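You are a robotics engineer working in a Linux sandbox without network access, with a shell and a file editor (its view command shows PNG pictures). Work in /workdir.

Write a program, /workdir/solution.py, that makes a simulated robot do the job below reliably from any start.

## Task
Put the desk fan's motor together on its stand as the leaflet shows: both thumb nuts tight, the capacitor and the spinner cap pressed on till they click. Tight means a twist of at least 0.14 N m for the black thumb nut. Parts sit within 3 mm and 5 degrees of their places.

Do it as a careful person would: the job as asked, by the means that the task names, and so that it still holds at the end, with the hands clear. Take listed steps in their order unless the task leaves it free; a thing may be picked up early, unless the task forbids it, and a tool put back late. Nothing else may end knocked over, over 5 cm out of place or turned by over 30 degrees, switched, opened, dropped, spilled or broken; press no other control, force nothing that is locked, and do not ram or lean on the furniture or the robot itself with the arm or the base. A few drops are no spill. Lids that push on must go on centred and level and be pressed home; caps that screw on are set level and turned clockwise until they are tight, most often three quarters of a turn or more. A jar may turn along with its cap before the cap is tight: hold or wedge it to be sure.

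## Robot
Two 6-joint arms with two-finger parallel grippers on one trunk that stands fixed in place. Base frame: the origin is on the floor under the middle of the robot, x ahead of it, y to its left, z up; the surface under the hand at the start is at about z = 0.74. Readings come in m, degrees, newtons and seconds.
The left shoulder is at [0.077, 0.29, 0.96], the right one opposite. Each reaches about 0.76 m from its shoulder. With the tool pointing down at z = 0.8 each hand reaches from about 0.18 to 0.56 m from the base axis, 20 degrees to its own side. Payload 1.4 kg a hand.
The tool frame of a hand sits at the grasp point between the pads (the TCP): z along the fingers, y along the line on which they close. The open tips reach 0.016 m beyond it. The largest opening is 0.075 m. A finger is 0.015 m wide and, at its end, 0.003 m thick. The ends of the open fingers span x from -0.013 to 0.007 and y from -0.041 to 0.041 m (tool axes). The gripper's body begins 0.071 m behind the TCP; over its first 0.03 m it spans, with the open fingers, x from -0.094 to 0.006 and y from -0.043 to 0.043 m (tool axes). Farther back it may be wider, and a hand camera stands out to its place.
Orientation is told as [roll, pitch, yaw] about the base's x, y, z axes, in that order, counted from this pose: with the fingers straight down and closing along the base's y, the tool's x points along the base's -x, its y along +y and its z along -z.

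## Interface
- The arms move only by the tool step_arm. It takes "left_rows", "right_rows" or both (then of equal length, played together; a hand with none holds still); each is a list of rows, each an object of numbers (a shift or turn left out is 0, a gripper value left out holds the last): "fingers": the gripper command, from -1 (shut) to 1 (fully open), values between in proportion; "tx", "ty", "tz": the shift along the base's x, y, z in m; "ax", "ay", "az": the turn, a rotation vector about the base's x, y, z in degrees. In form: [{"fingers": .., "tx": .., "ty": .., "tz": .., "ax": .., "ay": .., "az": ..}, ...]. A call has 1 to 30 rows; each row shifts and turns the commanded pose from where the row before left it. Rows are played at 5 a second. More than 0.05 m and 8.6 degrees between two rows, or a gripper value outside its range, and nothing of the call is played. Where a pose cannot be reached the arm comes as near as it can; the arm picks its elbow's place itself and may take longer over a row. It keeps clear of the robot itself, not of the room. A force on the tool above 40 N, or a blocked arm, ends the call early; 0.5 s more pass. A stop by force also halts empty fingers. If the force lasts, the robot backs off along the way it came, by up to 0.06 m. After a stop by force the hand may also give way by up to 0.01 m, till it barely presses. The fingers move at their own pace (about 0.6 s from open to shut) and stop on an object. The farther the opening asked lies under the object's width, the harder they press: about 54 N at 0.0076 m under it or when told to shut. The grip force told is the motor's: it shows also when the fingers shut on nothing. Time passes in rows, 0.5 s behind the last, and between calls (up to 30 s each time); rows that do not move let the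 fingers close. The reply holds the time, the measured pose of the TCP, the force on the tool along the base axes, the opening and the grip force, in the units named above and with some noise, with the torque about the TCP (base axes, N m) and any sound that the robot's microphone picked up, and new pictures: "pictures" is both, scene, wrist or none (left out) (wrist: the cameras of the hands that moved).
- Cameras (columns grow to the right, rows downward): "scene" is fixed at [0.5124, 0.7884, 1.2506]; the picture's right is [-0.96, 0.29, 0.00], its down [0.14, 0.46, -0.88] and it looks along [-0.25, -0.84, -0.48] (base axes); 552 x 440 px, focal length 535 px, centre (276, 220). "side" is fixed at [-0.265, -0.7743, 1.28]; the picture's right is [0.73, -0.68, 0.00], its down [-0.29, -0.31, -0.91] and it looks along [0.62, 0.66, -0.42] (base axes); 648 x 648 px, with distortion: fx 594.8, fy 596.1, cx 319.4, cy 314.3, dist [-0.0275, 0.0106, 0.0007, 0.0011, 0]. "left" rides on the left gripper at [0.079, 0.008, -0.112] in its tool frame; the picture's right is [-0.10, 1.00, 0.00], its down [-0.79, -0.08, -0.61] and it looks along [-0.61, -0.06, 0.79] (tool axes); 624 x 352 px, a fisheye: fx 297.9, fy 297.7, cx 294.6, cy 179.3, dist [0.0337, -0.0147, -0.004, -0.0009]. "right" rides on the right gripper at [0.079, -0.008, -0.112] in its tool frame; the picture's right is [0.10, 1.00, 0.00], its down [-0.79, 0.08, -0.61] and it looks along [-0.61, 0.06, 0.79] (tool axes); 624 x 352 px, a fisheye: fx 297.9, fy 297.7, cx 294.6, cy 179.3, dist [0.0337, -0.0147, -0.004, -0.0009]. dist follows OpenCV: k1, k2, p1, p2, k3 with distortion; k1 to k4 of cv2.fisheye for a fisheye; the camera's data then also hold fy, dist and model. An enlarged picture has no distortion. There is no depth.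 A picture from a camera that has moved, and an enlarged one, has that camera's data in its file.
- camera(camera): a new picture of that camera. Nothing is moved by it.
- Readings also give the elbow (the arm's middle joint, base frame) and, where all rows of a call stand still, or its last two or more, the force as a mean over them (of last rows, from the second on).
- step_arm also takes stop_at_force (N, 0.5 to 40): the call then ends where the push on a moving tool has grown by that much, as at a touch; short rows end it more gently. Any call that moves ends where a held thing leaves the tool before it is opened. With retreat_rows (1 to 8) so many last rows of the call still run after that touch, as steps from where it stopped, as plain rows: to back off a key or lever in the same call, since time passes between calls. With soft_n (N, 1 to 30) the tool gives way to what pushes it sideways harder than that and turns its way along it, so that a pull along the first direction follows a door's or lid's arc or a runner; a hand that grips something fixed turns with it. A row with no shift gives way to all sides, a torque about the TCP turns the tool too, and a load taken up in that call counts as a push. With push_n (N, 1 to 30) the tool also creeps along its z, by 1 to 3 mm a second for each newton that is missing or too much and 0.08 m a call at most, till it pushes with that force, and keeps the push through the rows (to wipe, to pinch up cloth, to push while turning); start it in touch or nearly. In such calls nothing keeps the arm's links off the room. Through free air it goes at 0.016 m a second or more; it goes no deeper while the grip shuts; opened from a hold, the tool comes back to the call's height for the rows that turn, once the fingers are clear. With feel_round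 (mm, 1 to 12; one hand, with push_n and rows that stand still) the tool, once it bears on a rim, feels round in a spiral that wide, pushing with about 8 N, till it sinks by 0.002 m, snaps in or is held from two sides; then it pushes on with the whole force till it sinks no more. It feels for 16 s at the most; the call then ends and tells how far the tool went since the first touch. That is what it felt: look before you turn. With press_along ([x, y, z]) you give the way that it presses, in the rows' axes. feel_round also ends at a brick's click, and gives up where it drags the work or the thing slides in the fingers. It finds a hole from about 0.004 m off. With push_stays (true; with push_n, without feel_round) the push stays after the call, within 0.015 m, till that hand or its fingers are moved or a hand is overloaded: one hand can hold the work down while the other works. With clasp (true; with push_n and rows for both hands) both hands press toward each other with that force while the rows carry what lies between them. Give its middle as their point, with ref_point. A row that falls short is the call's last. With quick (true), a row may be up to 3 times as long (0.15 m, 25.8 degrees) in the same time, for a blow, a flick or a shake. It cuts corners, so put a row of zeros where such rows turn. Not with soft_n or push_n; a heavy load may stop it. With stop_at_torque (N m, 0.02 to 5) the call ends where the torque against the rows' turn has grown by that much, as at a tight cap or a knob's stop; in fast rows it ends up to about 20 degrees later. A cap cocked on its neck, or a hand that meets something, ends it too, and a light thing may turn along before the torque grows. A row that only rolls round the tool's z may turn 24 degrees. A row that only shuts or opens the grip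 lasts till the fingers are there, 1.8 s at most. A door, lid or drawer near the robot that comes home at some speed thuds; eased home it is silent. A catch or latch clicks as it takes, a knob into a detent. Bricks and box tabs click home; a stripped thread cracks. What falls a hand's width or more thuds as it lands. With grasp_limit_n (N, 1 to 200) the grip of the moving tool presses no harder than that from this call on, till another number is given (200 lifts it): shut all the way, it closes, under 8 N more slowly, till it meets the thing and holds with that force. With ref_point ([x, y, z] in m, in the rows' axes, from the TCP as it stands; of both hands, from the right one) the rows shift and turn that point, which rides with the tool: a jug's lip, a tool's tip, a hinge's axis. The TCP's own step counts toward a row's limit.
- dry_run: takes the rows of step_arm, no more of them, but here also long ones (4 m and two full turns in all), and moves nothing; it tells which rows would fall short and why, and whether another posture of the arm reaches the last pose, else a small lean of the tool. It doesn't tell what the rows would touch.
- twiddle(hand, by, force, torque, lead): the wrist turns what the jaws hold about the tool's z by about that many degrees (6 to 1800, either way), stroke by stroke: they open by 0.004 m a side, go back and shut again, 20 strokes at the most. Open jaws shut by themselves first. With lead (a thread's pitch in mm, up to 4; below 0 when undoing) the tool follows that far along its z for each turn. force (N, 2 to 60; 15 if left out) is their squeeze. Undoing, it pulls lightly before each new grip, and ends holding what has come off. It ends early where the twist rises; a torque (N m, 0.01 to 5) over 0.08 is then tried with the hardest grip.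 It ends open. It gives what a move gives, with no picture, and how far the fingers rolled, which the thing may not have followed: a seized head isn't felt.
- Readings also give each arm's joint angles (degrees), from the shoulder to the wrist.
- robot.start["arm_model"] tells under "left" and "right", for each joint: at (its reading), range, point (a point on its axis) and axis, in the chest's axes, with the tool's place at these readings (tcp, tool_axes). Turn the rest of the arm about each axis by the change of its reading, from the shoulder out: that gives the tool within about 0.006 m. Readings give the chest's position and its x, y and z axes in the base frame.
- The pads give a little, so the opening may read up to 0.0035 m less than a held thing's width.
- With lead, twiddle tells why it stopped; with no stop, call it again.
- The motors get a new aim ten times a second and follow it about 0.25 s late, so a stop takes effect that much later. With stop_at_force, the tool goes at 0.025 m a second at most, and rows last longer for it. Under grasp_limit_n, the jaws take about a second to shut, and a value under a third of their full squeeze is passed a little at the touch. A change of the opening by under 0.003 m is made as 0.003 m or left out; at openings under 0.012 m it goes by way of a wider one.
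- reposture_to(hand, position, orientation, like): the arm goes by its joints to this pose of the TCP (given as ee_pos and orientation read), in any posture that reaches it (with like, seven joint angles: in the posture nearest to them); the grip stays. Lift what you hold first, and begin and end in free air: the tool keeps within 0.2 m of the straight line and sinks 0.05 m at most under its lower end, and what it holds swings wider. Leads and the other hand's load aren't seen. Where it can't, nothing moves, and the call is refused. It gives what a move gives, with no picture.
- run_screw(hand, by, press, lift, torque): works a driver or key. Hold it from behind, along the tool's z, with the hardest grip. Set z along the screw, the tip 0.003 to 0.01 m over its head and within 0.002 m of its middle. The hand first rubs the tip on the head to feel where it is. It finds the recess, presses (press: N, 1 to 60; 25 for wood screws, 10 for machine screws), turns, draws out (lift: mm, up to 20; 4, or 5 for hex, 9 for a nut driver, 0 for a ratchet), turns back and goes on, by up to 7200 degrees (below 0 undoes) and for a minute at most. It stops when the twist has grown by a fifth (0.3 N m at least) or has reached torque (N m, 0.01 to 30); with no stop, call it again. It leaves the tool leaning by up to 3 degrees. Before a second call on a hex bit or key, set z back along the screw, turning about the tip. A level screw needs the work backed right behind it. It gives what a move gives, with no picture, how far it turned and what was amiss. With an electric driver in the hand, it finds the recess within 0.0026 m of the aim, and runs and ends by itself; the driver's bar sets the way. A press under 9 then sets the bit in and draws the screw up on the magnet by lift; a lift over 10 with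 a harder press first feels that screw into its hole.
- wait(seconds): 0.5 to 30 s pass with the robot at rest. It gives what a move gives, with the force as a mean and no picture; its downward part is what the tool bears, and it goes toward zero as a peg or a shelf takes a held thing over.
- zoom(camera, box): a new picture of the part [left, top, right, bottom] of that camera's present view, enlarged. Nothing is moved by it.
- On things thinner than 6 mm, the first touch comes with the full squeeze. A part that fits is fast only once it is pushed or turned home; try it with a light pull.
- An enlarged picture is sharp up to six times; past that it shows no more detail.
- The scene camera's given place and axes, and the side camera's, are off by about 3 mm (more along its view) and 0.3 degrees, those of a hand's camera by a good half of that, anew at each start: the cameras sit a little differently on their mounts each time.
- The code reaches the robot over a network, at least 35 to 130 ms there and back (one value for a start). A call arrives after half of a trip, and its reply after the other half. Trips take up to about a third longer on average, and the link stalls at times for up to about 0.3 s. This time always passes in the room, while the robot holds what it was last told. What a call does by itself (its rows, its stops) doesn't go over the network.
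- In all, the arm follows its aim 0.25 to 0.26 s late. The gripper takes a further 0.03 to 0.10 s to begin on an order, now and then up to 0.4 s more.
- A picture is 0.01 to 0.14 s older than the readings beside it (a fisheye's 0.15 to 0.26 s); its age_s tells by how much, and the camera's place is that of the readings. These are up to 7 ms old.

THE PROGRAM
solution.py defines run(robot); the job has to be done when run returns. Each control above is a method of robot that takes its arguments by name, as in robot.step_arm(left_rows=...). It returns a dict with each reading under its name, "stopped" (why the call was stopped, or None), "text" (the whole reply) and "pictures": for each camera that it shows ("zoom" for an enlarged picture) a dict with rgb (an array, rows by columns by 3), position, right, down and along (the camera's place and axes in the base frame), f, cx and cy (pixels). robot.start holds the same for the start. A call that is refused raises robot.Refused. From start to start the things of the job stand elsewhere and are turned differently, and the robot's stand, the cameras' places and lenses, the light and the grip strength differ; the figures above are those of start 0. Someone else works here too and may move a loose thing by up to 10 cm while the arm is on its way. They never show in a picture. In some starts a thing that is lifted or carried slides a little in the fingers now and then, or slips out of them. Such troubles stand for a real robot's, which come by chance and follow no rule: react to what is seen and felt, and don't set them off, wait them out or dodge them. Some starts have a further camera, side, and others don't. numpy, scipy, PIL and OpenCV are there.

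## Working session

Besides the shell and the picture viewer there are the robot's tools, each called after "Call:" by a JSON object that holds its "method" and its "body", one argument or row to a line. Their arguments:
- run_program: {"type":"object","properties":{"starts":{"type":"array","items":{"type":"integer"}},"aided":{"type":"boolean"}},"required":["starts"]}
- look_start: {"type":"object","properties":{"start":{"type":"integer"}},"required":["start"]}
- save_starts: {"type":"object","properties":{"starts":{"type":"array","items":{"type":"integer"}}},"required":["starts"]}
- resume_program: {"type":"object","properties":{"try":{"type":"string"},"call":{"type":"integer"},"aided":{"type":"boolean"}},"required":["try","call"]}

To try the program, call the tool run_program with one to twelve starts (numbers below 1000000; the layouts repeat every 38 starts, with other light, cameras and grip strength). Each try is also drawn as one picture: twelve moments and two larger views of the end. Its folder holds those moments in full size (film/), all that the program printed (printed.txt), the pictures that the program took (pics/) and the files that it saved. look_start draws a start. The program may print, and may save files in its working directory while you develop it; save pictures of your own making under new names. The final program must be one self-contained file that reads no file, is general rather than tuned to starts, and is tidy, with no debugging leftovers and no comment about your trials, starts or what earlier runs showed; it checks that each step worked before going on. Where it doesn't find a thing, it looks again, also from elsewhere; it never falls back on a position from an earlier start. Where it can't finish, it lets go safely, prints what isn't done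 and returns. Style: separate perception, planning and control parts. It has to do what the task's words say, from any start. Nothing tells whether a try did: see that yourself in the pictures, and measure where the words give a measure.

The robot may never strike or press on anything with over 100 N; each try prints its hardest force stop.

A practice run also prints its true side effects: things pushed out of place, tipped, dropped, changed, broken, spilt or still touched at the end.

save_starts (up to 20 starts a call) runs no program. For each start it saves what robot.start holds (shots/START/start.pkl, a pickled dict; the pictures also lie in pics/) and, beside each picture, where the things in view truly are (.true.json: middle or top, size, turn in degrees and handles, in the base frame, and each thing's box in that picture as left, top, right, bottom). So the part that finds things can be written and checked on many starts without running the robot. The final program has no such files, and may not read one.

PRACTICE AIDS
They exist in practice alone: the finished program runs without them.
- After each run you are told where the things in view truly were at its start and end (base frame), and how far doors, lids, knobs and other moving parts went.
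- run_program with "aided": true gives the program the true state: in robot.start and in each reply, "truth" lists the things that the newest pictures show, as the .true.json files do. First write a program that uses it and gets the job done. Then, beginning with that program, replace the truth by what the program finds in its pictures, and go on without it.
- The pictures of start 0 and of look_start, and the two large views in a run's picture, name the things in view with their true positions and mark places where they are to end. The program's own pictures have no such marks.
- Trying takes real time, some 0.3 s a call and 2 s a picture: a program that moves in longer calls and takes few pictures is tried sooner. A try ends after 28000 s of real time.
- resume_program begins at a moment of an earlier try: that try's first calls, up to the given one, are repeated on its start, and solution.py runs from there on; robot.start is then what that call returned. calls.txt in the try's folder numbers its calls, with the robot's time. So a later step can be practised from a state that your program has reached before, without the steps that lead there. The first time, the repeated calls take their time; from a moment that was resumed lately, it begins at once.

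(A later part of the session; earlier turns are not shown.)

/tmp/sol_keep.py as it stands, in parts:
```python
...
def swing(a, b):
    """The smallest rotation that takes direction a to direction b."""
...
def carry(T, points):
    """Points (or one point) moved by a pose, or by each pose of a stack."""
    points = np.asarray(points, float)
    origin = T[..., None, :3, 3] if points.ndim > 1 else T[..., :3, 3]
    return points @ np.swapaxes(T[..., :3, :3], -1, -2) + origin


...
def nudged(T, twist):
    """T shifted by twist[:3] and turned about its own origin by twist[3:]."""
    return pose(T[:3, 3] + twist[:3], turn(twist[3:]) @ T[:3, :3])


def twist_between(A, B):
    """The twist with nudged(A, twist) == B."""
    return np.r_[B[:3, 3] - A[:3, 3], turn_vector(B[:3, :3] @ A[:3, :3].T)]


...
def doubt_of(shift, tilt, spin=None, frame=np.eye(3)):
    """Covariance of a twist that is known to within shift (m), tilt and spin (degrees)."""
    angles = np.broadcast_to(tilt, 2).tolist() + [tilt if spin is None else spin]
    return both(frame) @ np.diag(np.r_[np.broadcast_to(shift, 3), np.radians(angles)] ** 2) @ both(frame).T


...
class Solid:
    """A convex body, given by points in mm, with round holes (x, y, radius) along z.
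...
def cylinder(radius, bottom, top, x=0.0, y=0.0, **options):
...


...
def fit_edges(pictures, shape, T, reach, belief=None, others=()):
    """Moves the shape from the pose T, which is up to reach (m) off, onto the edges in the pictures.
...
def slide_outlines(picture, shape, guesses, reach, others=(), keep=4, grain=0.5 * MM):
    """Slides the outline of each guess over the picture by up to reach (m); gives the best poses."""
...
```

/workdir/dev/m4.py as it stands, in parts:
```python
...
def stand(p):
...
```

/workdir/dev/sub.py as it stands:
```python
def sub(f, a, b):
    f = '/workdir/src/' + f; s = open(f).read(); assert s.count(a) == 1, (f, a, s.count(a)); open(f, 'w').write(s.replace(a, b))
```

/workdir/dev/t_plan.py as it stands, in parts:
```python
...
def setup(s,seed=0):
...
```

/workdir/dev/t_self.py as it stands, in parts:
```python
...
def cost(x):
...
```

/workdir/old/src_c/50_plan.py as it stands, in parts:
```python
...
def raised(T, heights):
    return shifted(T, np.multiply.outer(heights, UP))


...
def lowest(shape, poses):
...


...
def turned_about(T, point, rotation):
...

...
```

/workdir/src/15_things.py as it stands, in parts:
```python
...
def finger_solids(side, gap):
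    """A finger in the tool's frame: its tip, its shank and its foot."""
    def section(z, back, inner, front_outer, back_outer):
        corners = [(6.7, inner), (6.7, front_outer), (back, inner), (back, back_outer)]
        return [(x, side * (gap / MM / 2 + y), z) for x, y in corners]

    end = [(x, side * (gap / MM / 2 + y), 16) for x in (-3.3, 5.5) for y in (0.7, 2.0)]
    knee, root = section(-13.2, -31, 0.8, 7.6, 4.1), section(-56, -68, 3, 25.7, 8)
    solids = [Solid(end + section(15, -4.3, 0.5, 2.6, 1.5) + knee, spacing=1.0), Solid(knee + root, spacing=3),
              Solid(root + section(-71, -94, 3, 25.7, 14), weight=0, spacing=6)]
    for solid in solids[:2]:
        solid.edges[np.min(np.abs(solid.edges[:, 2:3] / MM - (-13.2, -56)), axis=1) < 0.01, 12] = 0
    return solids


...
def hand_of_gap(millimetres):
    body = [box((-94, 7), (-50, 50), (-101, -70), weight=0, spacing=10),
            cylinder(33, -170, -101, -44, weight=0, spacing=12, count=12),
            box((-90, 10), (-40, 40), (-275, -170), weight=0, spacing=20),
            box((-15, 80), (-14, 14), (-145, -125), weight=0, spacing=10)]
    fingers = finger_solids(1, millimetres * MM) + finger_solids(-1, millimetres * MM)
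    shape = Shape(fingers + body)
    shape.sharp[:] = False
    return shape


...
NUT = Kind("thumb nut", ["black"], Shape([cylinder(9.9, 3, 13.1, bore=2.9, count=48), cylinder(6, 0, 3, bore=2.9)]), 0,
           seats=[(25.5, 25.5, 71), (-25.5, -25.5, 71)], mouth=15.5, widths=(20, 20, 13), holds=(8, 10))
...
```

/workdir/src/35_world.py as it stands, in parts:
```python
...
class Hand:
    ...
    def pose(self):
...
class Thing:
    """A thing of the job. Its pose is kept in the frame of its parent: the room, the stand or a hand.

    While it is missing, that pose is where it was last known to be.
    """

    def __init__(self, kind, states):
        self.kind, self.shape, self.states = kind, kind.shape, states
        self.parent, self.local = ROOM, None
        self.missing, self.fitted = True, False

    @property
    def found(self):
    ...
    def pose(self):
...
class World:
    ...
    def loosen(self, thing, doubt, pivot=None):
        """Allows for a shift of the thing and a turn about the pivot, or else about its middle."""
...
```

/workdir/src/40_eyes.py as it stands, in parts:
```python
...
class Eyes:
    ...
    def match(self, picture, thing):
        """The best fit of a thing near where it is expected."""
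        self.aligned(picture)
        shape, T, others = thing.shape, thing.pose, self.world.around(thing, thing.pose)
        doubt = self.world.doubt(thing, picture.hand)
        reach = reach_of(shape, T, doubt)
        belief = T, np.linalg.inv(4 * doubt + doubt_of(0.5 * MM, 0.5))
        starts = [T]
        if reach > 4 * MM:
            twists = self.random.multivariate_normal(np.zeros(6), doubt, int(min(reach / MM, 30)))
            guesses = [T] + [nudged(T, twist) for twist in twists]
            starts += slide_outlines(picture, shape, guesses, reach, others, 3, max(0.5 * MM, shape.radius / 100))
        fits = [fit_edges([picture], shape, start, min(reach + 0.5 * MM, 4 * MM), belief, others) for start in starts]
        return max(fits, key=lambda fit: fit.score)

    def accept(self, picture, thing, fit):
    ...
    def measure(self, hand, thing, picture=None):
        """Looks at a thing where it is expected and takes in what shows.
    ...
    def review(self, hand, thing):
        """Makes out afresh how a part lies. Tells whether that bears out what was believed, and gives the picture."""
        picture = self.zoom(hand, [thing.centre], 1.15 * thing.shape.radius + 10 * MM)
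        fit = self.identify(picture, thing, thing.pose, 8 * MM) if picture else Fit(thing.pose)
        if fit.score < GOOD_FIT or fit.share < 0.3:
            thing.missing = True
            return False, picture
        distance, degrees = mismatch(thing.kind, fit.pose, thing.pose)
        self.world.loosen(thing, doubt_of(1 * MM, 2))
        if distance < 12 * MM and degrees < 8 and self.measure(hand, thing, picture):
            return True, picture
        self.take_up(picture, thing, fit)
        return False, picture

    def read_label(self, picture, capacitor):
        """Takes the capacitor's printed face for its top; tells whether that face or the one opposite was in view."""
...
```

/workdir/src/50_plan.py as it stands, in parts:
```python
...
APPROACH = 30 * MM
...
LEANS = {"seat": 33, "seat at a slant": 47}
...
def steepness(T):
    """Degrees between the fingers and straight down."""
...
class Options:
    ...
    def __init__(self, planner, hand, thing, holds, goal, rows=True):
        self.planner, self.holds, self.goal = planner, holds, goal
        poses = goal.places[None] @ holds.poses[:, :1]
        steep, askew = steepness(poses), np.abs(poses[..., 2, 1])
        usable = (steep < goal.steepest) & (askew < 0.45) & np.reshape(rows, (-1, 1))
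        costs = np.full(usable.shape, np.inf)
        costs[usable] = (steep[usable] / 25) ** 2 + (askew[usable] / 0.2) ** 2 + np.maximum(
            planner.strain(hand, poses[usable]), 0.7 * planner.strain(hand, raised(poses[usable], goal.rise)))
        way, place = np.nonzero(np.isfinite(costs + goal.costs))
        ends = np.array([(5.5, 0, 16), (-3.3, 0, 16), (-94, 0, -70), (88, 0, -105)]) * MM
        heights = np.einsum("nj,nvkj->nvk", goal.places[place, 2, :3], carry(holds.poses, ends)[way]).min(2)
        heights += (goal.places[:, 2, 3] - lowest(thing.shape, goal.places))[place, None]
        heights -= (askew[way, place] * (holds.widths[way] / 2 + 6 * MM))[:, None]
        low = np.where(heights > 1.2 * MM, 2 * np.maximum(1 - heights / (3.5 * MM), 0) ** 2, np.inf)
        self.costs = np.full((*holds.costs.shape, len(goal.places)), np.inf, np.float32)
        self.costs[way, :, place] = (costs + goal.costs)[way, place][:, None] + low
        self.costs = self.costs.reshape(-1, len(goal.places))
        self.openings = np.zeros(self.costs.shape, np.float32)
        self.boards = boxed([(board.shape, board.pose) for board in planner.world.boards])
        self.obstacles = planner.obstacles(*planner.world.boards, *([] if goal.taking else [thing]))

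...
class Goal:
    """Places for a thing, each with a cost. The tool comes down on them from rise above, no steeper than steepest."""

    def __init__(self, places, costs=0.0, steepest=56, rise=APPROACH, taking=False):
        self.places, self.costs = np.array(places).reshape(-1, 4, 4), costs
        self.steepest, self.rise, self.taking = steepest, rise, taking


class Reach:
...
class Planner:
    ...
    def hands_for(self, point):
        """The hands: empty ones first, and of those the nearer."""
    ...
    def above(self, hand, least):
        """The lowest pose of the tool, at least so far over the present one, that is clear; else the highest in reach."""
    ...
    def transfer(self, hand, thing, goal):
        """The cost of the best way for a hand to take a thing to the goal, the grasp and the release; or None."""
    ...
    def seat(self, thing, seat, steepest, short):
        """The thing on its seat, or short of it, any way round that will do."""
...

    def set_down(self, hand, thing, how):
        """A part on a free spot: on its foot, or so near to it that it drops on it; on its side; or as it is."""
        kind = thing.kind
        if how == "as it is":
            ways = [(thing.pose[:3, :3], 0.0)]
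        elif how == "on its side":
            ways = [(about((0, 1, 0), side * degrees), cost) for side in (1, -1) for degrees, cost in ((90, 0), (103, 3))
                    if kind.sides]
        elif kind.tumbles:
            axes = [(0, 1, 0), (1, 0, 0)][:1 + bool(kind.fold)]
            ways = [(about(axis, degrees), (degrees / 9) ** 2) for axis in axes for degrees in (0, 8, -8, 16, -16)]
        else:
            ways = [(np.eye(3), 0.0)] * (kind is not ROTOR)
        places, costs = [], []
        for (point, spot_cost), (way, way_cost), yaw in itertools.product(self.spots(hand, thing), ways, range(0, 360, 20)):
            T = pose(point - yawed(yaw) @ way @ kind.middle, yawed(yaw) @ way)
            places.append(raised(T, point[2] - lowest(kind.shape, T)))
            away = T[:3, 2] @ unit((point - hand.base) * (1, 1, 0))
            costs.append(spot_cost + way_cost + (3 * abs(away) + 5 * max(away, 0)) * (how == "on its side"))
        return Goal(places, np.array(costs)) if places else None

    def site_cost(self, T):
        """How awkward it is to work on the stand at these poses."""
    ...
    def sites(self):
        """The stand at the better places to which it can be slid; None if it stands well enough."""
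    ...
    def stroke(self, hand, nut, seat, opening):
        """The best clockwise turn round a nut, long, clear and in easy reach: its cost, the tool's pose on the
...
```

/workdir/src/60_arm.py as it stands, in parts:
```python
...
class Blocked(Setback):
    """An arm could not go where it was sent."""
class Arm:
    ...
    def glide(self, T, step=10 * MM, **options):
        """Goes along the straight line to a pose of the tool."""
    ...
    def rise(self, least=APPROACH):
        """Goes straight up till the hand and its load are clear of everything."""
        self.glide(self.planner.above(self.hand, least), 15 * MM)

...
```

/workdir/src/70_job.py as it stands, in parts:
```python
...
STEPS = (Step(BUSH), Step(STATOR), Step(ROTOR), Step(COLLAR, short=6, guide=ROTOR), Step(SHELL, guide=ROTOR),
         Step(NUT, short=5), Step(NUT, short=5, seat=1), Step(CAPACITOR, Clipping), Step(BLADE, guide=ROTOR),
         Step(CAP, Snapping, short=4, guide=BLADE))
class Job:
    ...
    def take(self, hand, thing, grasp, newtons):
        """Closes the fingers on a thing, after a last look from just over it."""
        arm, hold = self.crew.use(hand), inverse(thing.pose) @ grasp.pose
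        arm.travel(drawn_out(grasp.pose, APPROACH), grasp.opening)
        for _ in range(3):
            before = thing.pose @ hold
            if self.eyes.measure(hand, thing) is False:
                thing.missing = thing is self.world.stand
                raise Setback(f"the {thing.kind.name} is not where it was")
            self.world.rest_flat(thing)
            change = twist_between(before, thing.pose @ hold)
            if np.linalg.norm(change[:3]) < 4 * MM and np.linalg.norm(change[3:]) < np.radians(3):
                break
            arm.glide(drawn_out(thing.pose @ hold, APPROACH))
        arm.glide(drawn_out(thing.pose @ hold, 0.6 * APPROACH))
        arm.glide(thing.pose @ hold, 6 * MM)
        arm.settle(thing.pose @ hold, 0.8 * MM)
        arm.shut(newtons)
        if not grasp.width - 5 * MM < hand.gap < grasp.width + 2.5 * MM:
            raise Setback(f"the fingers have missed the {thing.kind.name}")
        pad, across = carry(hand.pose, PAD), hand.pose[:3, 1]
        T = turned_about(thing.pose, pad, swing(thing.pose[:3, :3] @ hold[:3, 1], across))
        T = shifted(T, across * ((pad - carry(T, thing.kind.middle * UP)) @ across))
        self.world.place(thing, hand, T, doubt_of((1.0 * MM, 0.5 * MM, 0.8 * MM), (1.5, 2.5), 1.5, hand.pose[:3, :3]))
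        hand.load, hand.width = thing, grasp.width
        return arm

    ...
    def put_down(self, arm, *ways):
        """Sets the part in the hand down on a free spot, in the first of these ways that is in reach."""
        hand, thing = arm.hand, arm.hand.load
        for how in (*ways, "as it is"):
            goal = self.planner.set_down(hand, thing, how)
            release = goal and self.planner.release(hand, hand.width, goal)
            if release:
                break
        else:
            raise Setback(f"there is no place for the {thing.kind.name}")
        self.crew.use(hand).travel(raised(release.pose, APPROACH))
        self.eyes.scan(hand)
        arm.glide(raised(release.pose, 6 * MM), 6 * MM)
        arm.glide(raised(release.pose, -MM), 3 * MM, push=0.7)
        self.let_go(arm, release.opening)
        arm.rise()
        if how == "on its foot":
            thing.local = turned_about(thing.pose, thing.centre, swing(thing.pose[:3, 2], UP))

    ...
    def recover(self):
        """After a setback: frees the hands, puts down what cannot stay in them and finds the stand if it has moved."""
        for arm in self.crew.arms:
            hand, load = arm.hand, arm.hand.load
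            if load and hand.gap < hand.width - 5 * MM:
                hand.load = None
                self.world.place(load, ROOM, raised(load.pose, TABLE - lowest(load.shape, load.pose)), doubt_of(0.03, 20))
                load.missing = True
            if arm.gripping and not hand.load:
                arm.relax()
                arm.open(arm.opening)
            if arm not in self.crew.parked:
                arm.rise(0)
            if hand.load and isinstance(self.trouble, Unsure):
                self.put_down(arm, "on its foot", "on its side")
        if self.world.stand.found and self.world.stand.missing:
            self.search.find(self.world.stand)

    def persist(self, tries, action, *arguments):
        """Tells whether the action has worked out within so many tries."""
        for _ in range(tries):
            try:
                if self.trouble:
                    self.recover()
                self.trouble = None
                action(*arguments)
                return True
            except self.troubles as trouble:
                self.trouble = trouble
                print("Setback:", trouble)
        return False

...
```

```bash
cd /workdir && mkdir -p old/src_d && cp src/*.py old/src_d/ && cd dev && python3 - <<'EOF'
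from sub import sub
sub('15_things.py','''    """A finger in the tool's frame: its tip, its shank and its foot."""''','''    """A finger in the tool's frame: its tip, its shank, and its foot with the heel."""''')
sub('15_things.py','''    solids = [Solid(end + section(15, -4.3, 0.5, 2.6, 1.5) + knee, spacing=1.0), Solid(knee + root, spacing=3),
              Solid(root + section(-71, -94, 3, 25.7, 14), weight=0, spacing=6)]''','''    heel = [(x, side * (gap / MM / 2 + y), z) for x, z in ((-52, -33), (-97, -51)) for y in (3, 12)]
    solids = [Solid(end + section(15, -4.3, 0.5, 2.6, 1.5) + knee, spacing=1.0), Solid(knee + root, spacing=3),
              Solid(root + heel + section(-71, -97, 3, 25.7, 14), weight=0, spacing=6)]''')
sub('15_things.py','''    body = [box((-94, 7), (-50, 50), (-101, -70), weight=0, spacing=10),
            cylinder(33, -170, -101, -44, weight=0, spacing=12, count=12),
            box((-90, 10), (-40, 40), (-275, -170), weight=0, spacing=20),
            box((-15, 80), (-14, 14), (-145, -125), weight=0, spacing=10)]''','''    body = [box((-97, 9), (-48, 48), (-105, -69), weight=0, spacing=10),
            cylinder(33, -143, -105, -44, weight=0, spacing=12, count=12),
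            cylinder(92, -275, -143, -44, weight=0, spacing=20, count=12),
            box((-15, 80), (-14, 14), (-135, -112), weight=0, spacing=10)]''')
sub('50_plan.py','(-94, 0, -70), (88, 0, -105)','(-97, 0, -51), (88, 0, -105)')
# failed grasps
sub('35_world.py','''    While it is missing, that pose is where it was last known to be.
''','''    While it is missing, that pose is where it was last known to be. Tried are the tool's poses at which it was not to be had.
''')
sub('35_world.py','self.missing, self.fitted = True, False','self.missing, self.fitted, self.tried = True, False, []')
sub('50_plan.py','''        way, place = np.nonzero(np.isfinite(costs + goal.costs))
''','''        for T in thing.tried if goal.taking else []:
            costs += 6 * np.exp(-np.sum((poses - T)[..., :3, :3] ** 2, (-1, -2)) / 0.2)
        way, place = np.nonzero(np.isfinite(costs + goal.costs))
''')
sub('50_plan.py','heights += (goal.places[:, 2, 3] - lowest(thing.shape, goal.places))[place, None]','heights += goal.drop + (goal.places[:, 2, 3] - lowest(thing.shape, goal.places))[place, None]')
sub('50_plan.py','''    """Places for a thing, each with a cost. The tool comes down on them from rise above, no steeper than steepest."""

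    def __init__(self, places, costs=0.0, steepest=56, rise=APPROACH, taking=False):
        self.places, self.costs = np.array(places).reshape(-1, 4, 4), costs
        self.steepest, self.rise, self.taking = steepest, rise, taking''','''    """Places for a thing, each with a cost. The tool comes down on them from rise above, no steeper than steepest.

    Let go there, the thing will sink by drop."""

    def __init__(self, places, costs=0.0, steepest=56, rise=APPROACH, taking=False, drop=0.0):
        self.places, self.costs = np.array(places).reshape(-1, 4, 4), costs
        self.steepest, self.rise, self.taking, self.drop = steepest, rise, taking, drop''')
sub('50_plan.py','def set_down(self, hand, thing, how):','def set_down(self, hand, thing, how, drop=0.0):')
sub('50_plan.py','places.append(raised(T, point[2] - lowest(kind.shape, T)))','places.append(raised(T, point[2] + drop - lowest(kind.shape, T)))')
sub('50_plan.py','return Goal(places, np.array(costs)) if places else None','return Goal(places, np.array(costs), drop=drop) if places else None')
sub('70_job.py','''        for how in (*ways, "as it is"):
            goal = self.planner.set_down(hand, thing, how)''','''        for how, drop in itertools.product((*ways, "as it is"), (0.0, 2 * MM, 4 * MM)):
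            goal = self.planner.set_down(hand, thing, how, drop)''')
sub('70_job.py','''        arm.glide(thing.pose @ hold, 6 * MM)
        arm.settle''','''        thing.tried.append(thing.pose @ hold)
        arm.glide(thing.pose @ hold, 6 * MM, push=0.0)
        arm.settle''')
sub('70_job.py','hand.load, hand.width = thing, grasp.width','hand.load, hand.width, thing.tried = thing, grasp.width, []')
sub('70_job.py','arm.rise(0)','arm.rise(APPROACH / 2)')
sub('60_arm.py','''        for _ in range(tries):
            if np.linalg.norm((carry(self.hand.pose, point) - carry(T, point)) * (1, 1, 0.7)) < tolerance:
                break
            self.glide(T)''','''        miss = np.inf
        for _ in range(tries):
            before, miss = miss, np.linalg.norm((carry(self.hand.pose, point) - carry(T, point)) * (1, 1, 0.7))
            if miss < tolerance:
                break
            if miss > max(0.75 * before, 2.5 * MM):
                raise Blocked("something is in the way")
            self.glide(T)''')
sub('60_arm.py','''        self.glide(self.planner.above(self.hand, least), 15 * MM)''','''        T = self.planner.above(self.hand, least)
        for _ in range(3):
            self.glide(T, 15 * MM)
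            if self.hand.pose[2, 3] > T[2, 3] - 5 * MM:
                break''')
sub('40_eyes.py','''        starts = [T]
        if reach > 4 * MM:
            twists = self.random.multivariate_normal(np.zeros(6), doubt, int(min(reach / MM, 30)))
            guesses = [T] + [nudged(T, twist) for twist in twists]
            starts += slide_outlines(picture, shape, guesses, reach, others, 3, max(0.5 * MM, shape.radius / 100))
        fits = [fit_edges([picture], shape, start, min(reach + 0.5 * MM, 4 * MM), belief, others) for start in starts]
        return max(fits, key=lambda fit: fit.score)''','''        fits = [fit_edges([picture], shape, T, min(reach + 0.5 * MM, 4 * MM), belief, others)]
        if reach > 4 * MM or (fits[0].score < 0.8 and thing.kind.seats):
            twists = self.random.multivariate_normal(np.zeros(6), doubt, int(np.clip(reach / MM, 12, 30)))
            guesses = [T] + [nudged(T, twist) for twist in twists]
            starts = slide_outlines(picture, shape, guesses, reach + MM, others, 3, max(0.5 * MM, shape.radius / 100))
            rest = np.clip(shape.radius / 15, 1.2 * MM, 4 * MM)
            fits += [fit_edges([picture], shape, start, rest, belief, others) for start in starts]
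        return max(fits, key=lambda fit: fit.score)''')
sub('40_eyes.py','''        self.world.loosen(thing, doubt_of(1 * MM, 2))
        if distance < 12 * MM and degrees < 8 and self.measure(hand, thing, picture):
            return True, picture
''','''        self.world.loosen(thing, doubt_of(1 * MM, 2))
        if distance < 12 * MM and degrees < 8:
            near = self.match(picture, thing)
            if near.score > fit.score - 0.08:
                self.accept(picture, thing, near)
                return True, picture
''')
EOF
cd /workdir && cat > dev/t_plan2.py <<'EOF'
from t_plan import *
def one(s):
    w=setup(s); P=Planner(w); out='%2d '%s; t0=time.time(); c0=float(P.site_cost(w.stand.pose)); g=P.sites()
    if g:
        r=[P.transfer(h,w.stand,g) for h in w.hands]; r=[x for x in r if x]
        if r:
            c,a,b=min(r,key=lambda x:x[0]); tw=twist_between(w.stand.pose,b.place); out+='drag %.0fmm %.0fd l%.0f '%(np.linalg.norm(tw[:3])*1000,np.degrees(tw[5]),steepness(a.pose)); w.stand.local=b.place
        else: out+='NODRAG '
    out+='site %.0f>%.1f|'%(c0,P.site_cost(w.stand.pose))
    for th,step in zip(w.parts,STEPS):
        if not th.found: out+=' %s?'%th.kind.name[:3]; continue
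        out+=' '+th.kind.name.split()[-1][:4]+':'; t0=time.time(); hands=P.hands_for(th.centre)
        for k in range(4):
            r=None
            for tag,how in zip('SUTL',["seat", "on its foot", "seat at a slant", "on its side"]):
                for h in hands:
                    g=P.seat(th,step.seat,LEANS[how],step.short) if how in LEANS else P.set_down(h,th,how); r=g and P.transfer(h,th,g)
                    if r: break
                if r: break
            if not r: out+='FAIL'; break
            out+='%s%s%.0f'%(tag,'' if h is hands[0] else '*',r[0])
            if tag in 'ST': break
            T=r[2].place; T=turned_about(T,carry(T,th.kind.middle),swing(T[:3,2],UP)) if tag=='U' else T; th.local=T
        if time.time()-t0>8: out+='(%.0fs)'%(time.time()-t0)
        w.place(th,w.stand,w.stand.pose@step.seat,doubt_of(.001,1))
        if th.kind is NUT:
            c,first,deg=min((P.stroke(h,th,step.seat,.028) for h in w.hands),key=lambda x:x[0]); out+='a%.0f/%.0f'%(deg,steepness(first)) if np.isfinite(c) else 'aFAIL'
    return out
if __name__=='__main__':
    from multiprocessing import Pool
    for o in Pool(2).imap(one,[int(x) for x in sys.argv[1:]] or range(38)): print(o,flush=True)
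EOF
export OMP_NUM_THREADS=1; cd dev; time timeout 570 python3 t_plan2.py 2>&1 | cut -c1-220
```

```text
 0 drag 58mm 0d l5 site 5>0.1| bush:S2 stat:S1 roto:S0 coll:U9S1 shel:U3S0 nut:S0a120/0 nut:S0a135/0 capa:S1 blad:S1 cap:S4
 1 drag 114mm -0d l5 site 10>0.1| bush:S2 stat:S0 roto:S0 coll:FAIL shel:S3 nut:S0a135/0 nut:S0a68/24 capa:S1 blad:S1 cap:L5U7S0
 2 drag 141mm -15d l5 site 29>0.1| bush:S2 stat:S0 roto:S0 coll:S1 shel:S1 nut:S1a82/0 nut:S0a128/0 capa:U7S1 blad:S1 cap:S0
 3 drag 141mm 15d l10 site 66>8.1| bush:S4 stat:S1 roto:S2 coll:S1 shel:S1 nut:S0a105/0 nut:S0a90/0 capa:U7S1 blad:S2 cap:S1
 4 drag 125mm -15d l25 site 78>8.5| bush:S2 stat:S1 roto:S2 coll:S1 shel:S1 nut:S0a98/12 nut:U11S0a112/24 capa:U9S1 blad:S2 cap:U6S0
 5 drag 99mm 0d l5 site 9>0.2| bush:U7S2 stat:S0 roto:S0 coll:S1 shel:S3 nut:S2a135/0 nut:S0a68/24 capa:U8S1 blad:S1 cap:S0
 6 drag 59mm 0d l5 site 5>0.0| bush:U14S2 stat:S0 roto:S0 coll:S1 shel:S3 nut:S0a135/0 nut:S0a128/0 capa:L3U7S1 blad:S1 cap:S0
 7 drag 105mm 45d l0 site 58>8.3| bush:S2 stat:S1 roto:S2 coll:S4 shel:S2 nut:S0a105/0 nut:S0a82/0 capa:U10S1 blad:S2 cap:S1
 8 drag 117mm 15d l5 site 23>0.0| bush:S2 stat:S0 roto:S0 coll:S1 shel:S3 nut:U7S0a68/12 nut:S0a135/0 capa:L1U7S6 blad:S1 cap:U3S0
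 9 drag 142mm 0d l15 site 54>2.6| bush:S2 stat:S0 roto:S0 coll:S1 shel:S1 nut:S1a120/0 nut:S0a98/12 capa:U7S1 blad:S1 cap:S1
10 drag 128mm 30d l5 site 51>1.4| bush:S2 stat:S0 roto:S0 coll:S1 shel:S1 nut:S1a90/0 nut:S0a105/0 capa:L3U8S0 blad:S1 cap:S0
11 drag 133mm -75d l10 site 43>0.7| bush:S3 stat:S0 roto:S0 coll:S1 shel:S1 nut:S0a90/0 nut:S0a98/0 capa:U8S1 blad:S1 cap:S0
12 drag 91mm 0d l5 site 7>0.0| bush:S2 stat:S0 roto:S0 coll:S1 shel:S0 nut:S2a98/0 nut:S3a142/0 capa:U7S2 blad:S1 cap:S0
13 drag 128mm 30d l25 site 77>10.1| bush:S4 stat:S1 roto:S2 coll:S3 shel:S2 nut:S1a105/12 nut:S0a128/24 capa:U8S1 blad:S2 cap:S1
14 drag 114mm 0d l5 site 26>0.1| bush:S2 stat:S0 roto:S0 coll:S1 shel:S0 nut:S0a135/0 nut:S0a128/0 capa:U7S1 blad:S1 cap:S1
15 drag 207mm 15d l5 site 77>0.2| bush:U9S2 stat:S0 roto:S0 coll:S1 shel:S0 nut:S1a128/0 nut:S0a98/0 capa:U7S0 blad:S1 cap:S1
16 drag 151mm -15d l5 site 58>2.1| bush:S4 stat:S0 roto:S0 coll:S3 shel:S1 nut:S1a142/24 nut:S1a112/0 capa:L2U10S1 blad:S1 cap:S1
17 drag 124mm 0d l5 site 14>0.0| bush:S2 stat:S0 roto:S0 coll:S1 shel:S1 nut:S1a112/0 nut:S0a128/0 capa:L1U8S1 blad:S1 cap:S0
18 drag 130mm 15d l10 site 45>2.1| bush:L8U12S2 stat:S0 roto:S0 coll:S1 shel:S1 nut:S1a98/0 nut:S0a90/0 capa:U10S0 blad:S1 cap:S0
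19 drag 136mm 0d l5 site 19>0.0| bush:L6U9S2 stat:S0 roto:S0 coll:S1 shel:S1 nut:S0a105/0 nut:S0a142/0 capa:U8S2 blad:S1 cap:S0
20 drag 144mm -15d l5 site 12>0.2| bush:U13S2 stat:S0 roto:S0 coll:S1 shel:U5S0 nut:S0a90/24 nut:U4S0a105/0 capa:U8S6 blad:S1 cap:S1
21 drag 126mm -30d l25 site 75>6.9| bush:FAIL stat:S1 roto:S2 coll:S3 shel:S2 nut:S0a142/24 nut:U9S1a98/12 capa:U8S1 blad:S1 cap:S1
22 drag 147mm 0d l25 site 99>9.0| bush:S6 stat:S1 roto:S2 coll:S2 shel:S2 nut:S1a98/12 nut:S0a128/24 capa:U8S1 blad:S2 cap:S1
23 drag 169mm -30d l30 site 120>6.9| bush:S5 stat:S1 roto:S2 coll:S1 shel:S1 nut:S0a128/24 nut:S1a98/12 capa:U12S1 blad:S1 cap:S1
24 drag 132mm 0d l10 site 33>0.1| bush:S2 stat:S1 roto:S0 coll:S1 shel:S0 nut:S1a135/0 nut:S0a135/0 capa:U11S1 blad:S1 cap:S0
25 drag 102mm 15d l5 site 10>0.1| bush:S2 stat:S0 roto:S0 coll:S1 shel:S1 nut:S0a105/0 nut:S0a98/0 capa:U7S0 blad:S1 cap:S0
26 drag 142mm 0d l5 site 25>0.0| bush:S2 stat:S0 roto:S0 coll:S1 shel:S1 nut:S0a120/0 nut:S0a135/0 capa:U9S1 blad:S1 cap:S2
27 drag 176mm 45d l5 site 41>1.2| bush:S2 stat:S0 roto:S0 coll:U9S1 shel:S1 nut:S1a98/0 nut:S0a98/0 capa:U8S0 blad:S1 cap:S0
28 drag 154mm 0d l20 site 113>11.5| bush:S4 stat:S0 roto:S2 coll:U14S1 shel:S1 nut:S1a105/12 nut:S0a75/0 capa:U10S1 blad:S1 cap:S1
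29 drag 153mm 45d l15 site 96>8.8| bush:S2 stat:S0 roto:S2 coll:U12S1 shel:S1 nut:S0a105/0 nut:S0a82/0 capa:L4U9S1 blad:S2 cap:S1
30 drag 128mm -15d l5 site 32>1.8| bush:S2 stat:S1 roto:S0 coll:S1 shel:S1 nut:S1a142/24 nut:S0a128/0 capa:S1 blad:S1 cap:S0
31 drag 112mm -30d l5 site 15>0.2| bush:S2 stat:S0 roto:S0 coll:S1 shel:S1 nut:S0a128/0 nut:S0a90/0 capa:U7S0 blad:S1 cap:S0
32 drag 169mm -15d l10 site 74>1.1| bush:S2 stat:S0 roto:S0 coll:S1 shel:S1 nut:S1a90/0 nut:S0a105/0 capa:U13S0 blad:S1 cap:S0
33 drag 178mm 30d l20 site 93>4.3| bush:S2 stat:S0 roto:S1 coll:S1 shel:S1 nut:S0a98/0 nut:S0a98/0 capa:U8S1 blad:S1 cap:S0
34 drag 93mm 15d l5 site 16>0.0| bush:S2 stat:S0 roto:S0 coll:S1 shel:S1 nut:S3a135/0 nut:S0a120/0 capa:S1 blad:S1 cap:L9U10S0
35 drag 119mm -15d l5 site 18>0.1| bush:S2 stat:S1 roto:S0 coll:S1 shel:S1 nut:S0a112/0 nut:S0a135/0 capa:U3S2 blad:S1 cap:S1
36 drag 137mm 0d l25 site 65>2.6| bush:S2 stat:S0 roto:S0 coll:S1 shel:S1 nut:S0a105/0 nut:S0a98/12 capa:S2 blad:S1 cap:S1
37 drag 122mm 0d l15 site 48>2.4| bush:S2 stat:S1 roto:S0 coll:S1 shel:S1 nut:S0a98/0 nut:U10S0a105/12 capa:U7S2 blad:S1 cap:S1
real	3m48.372s
user	7m8.147s
sys	0m3.852s
```

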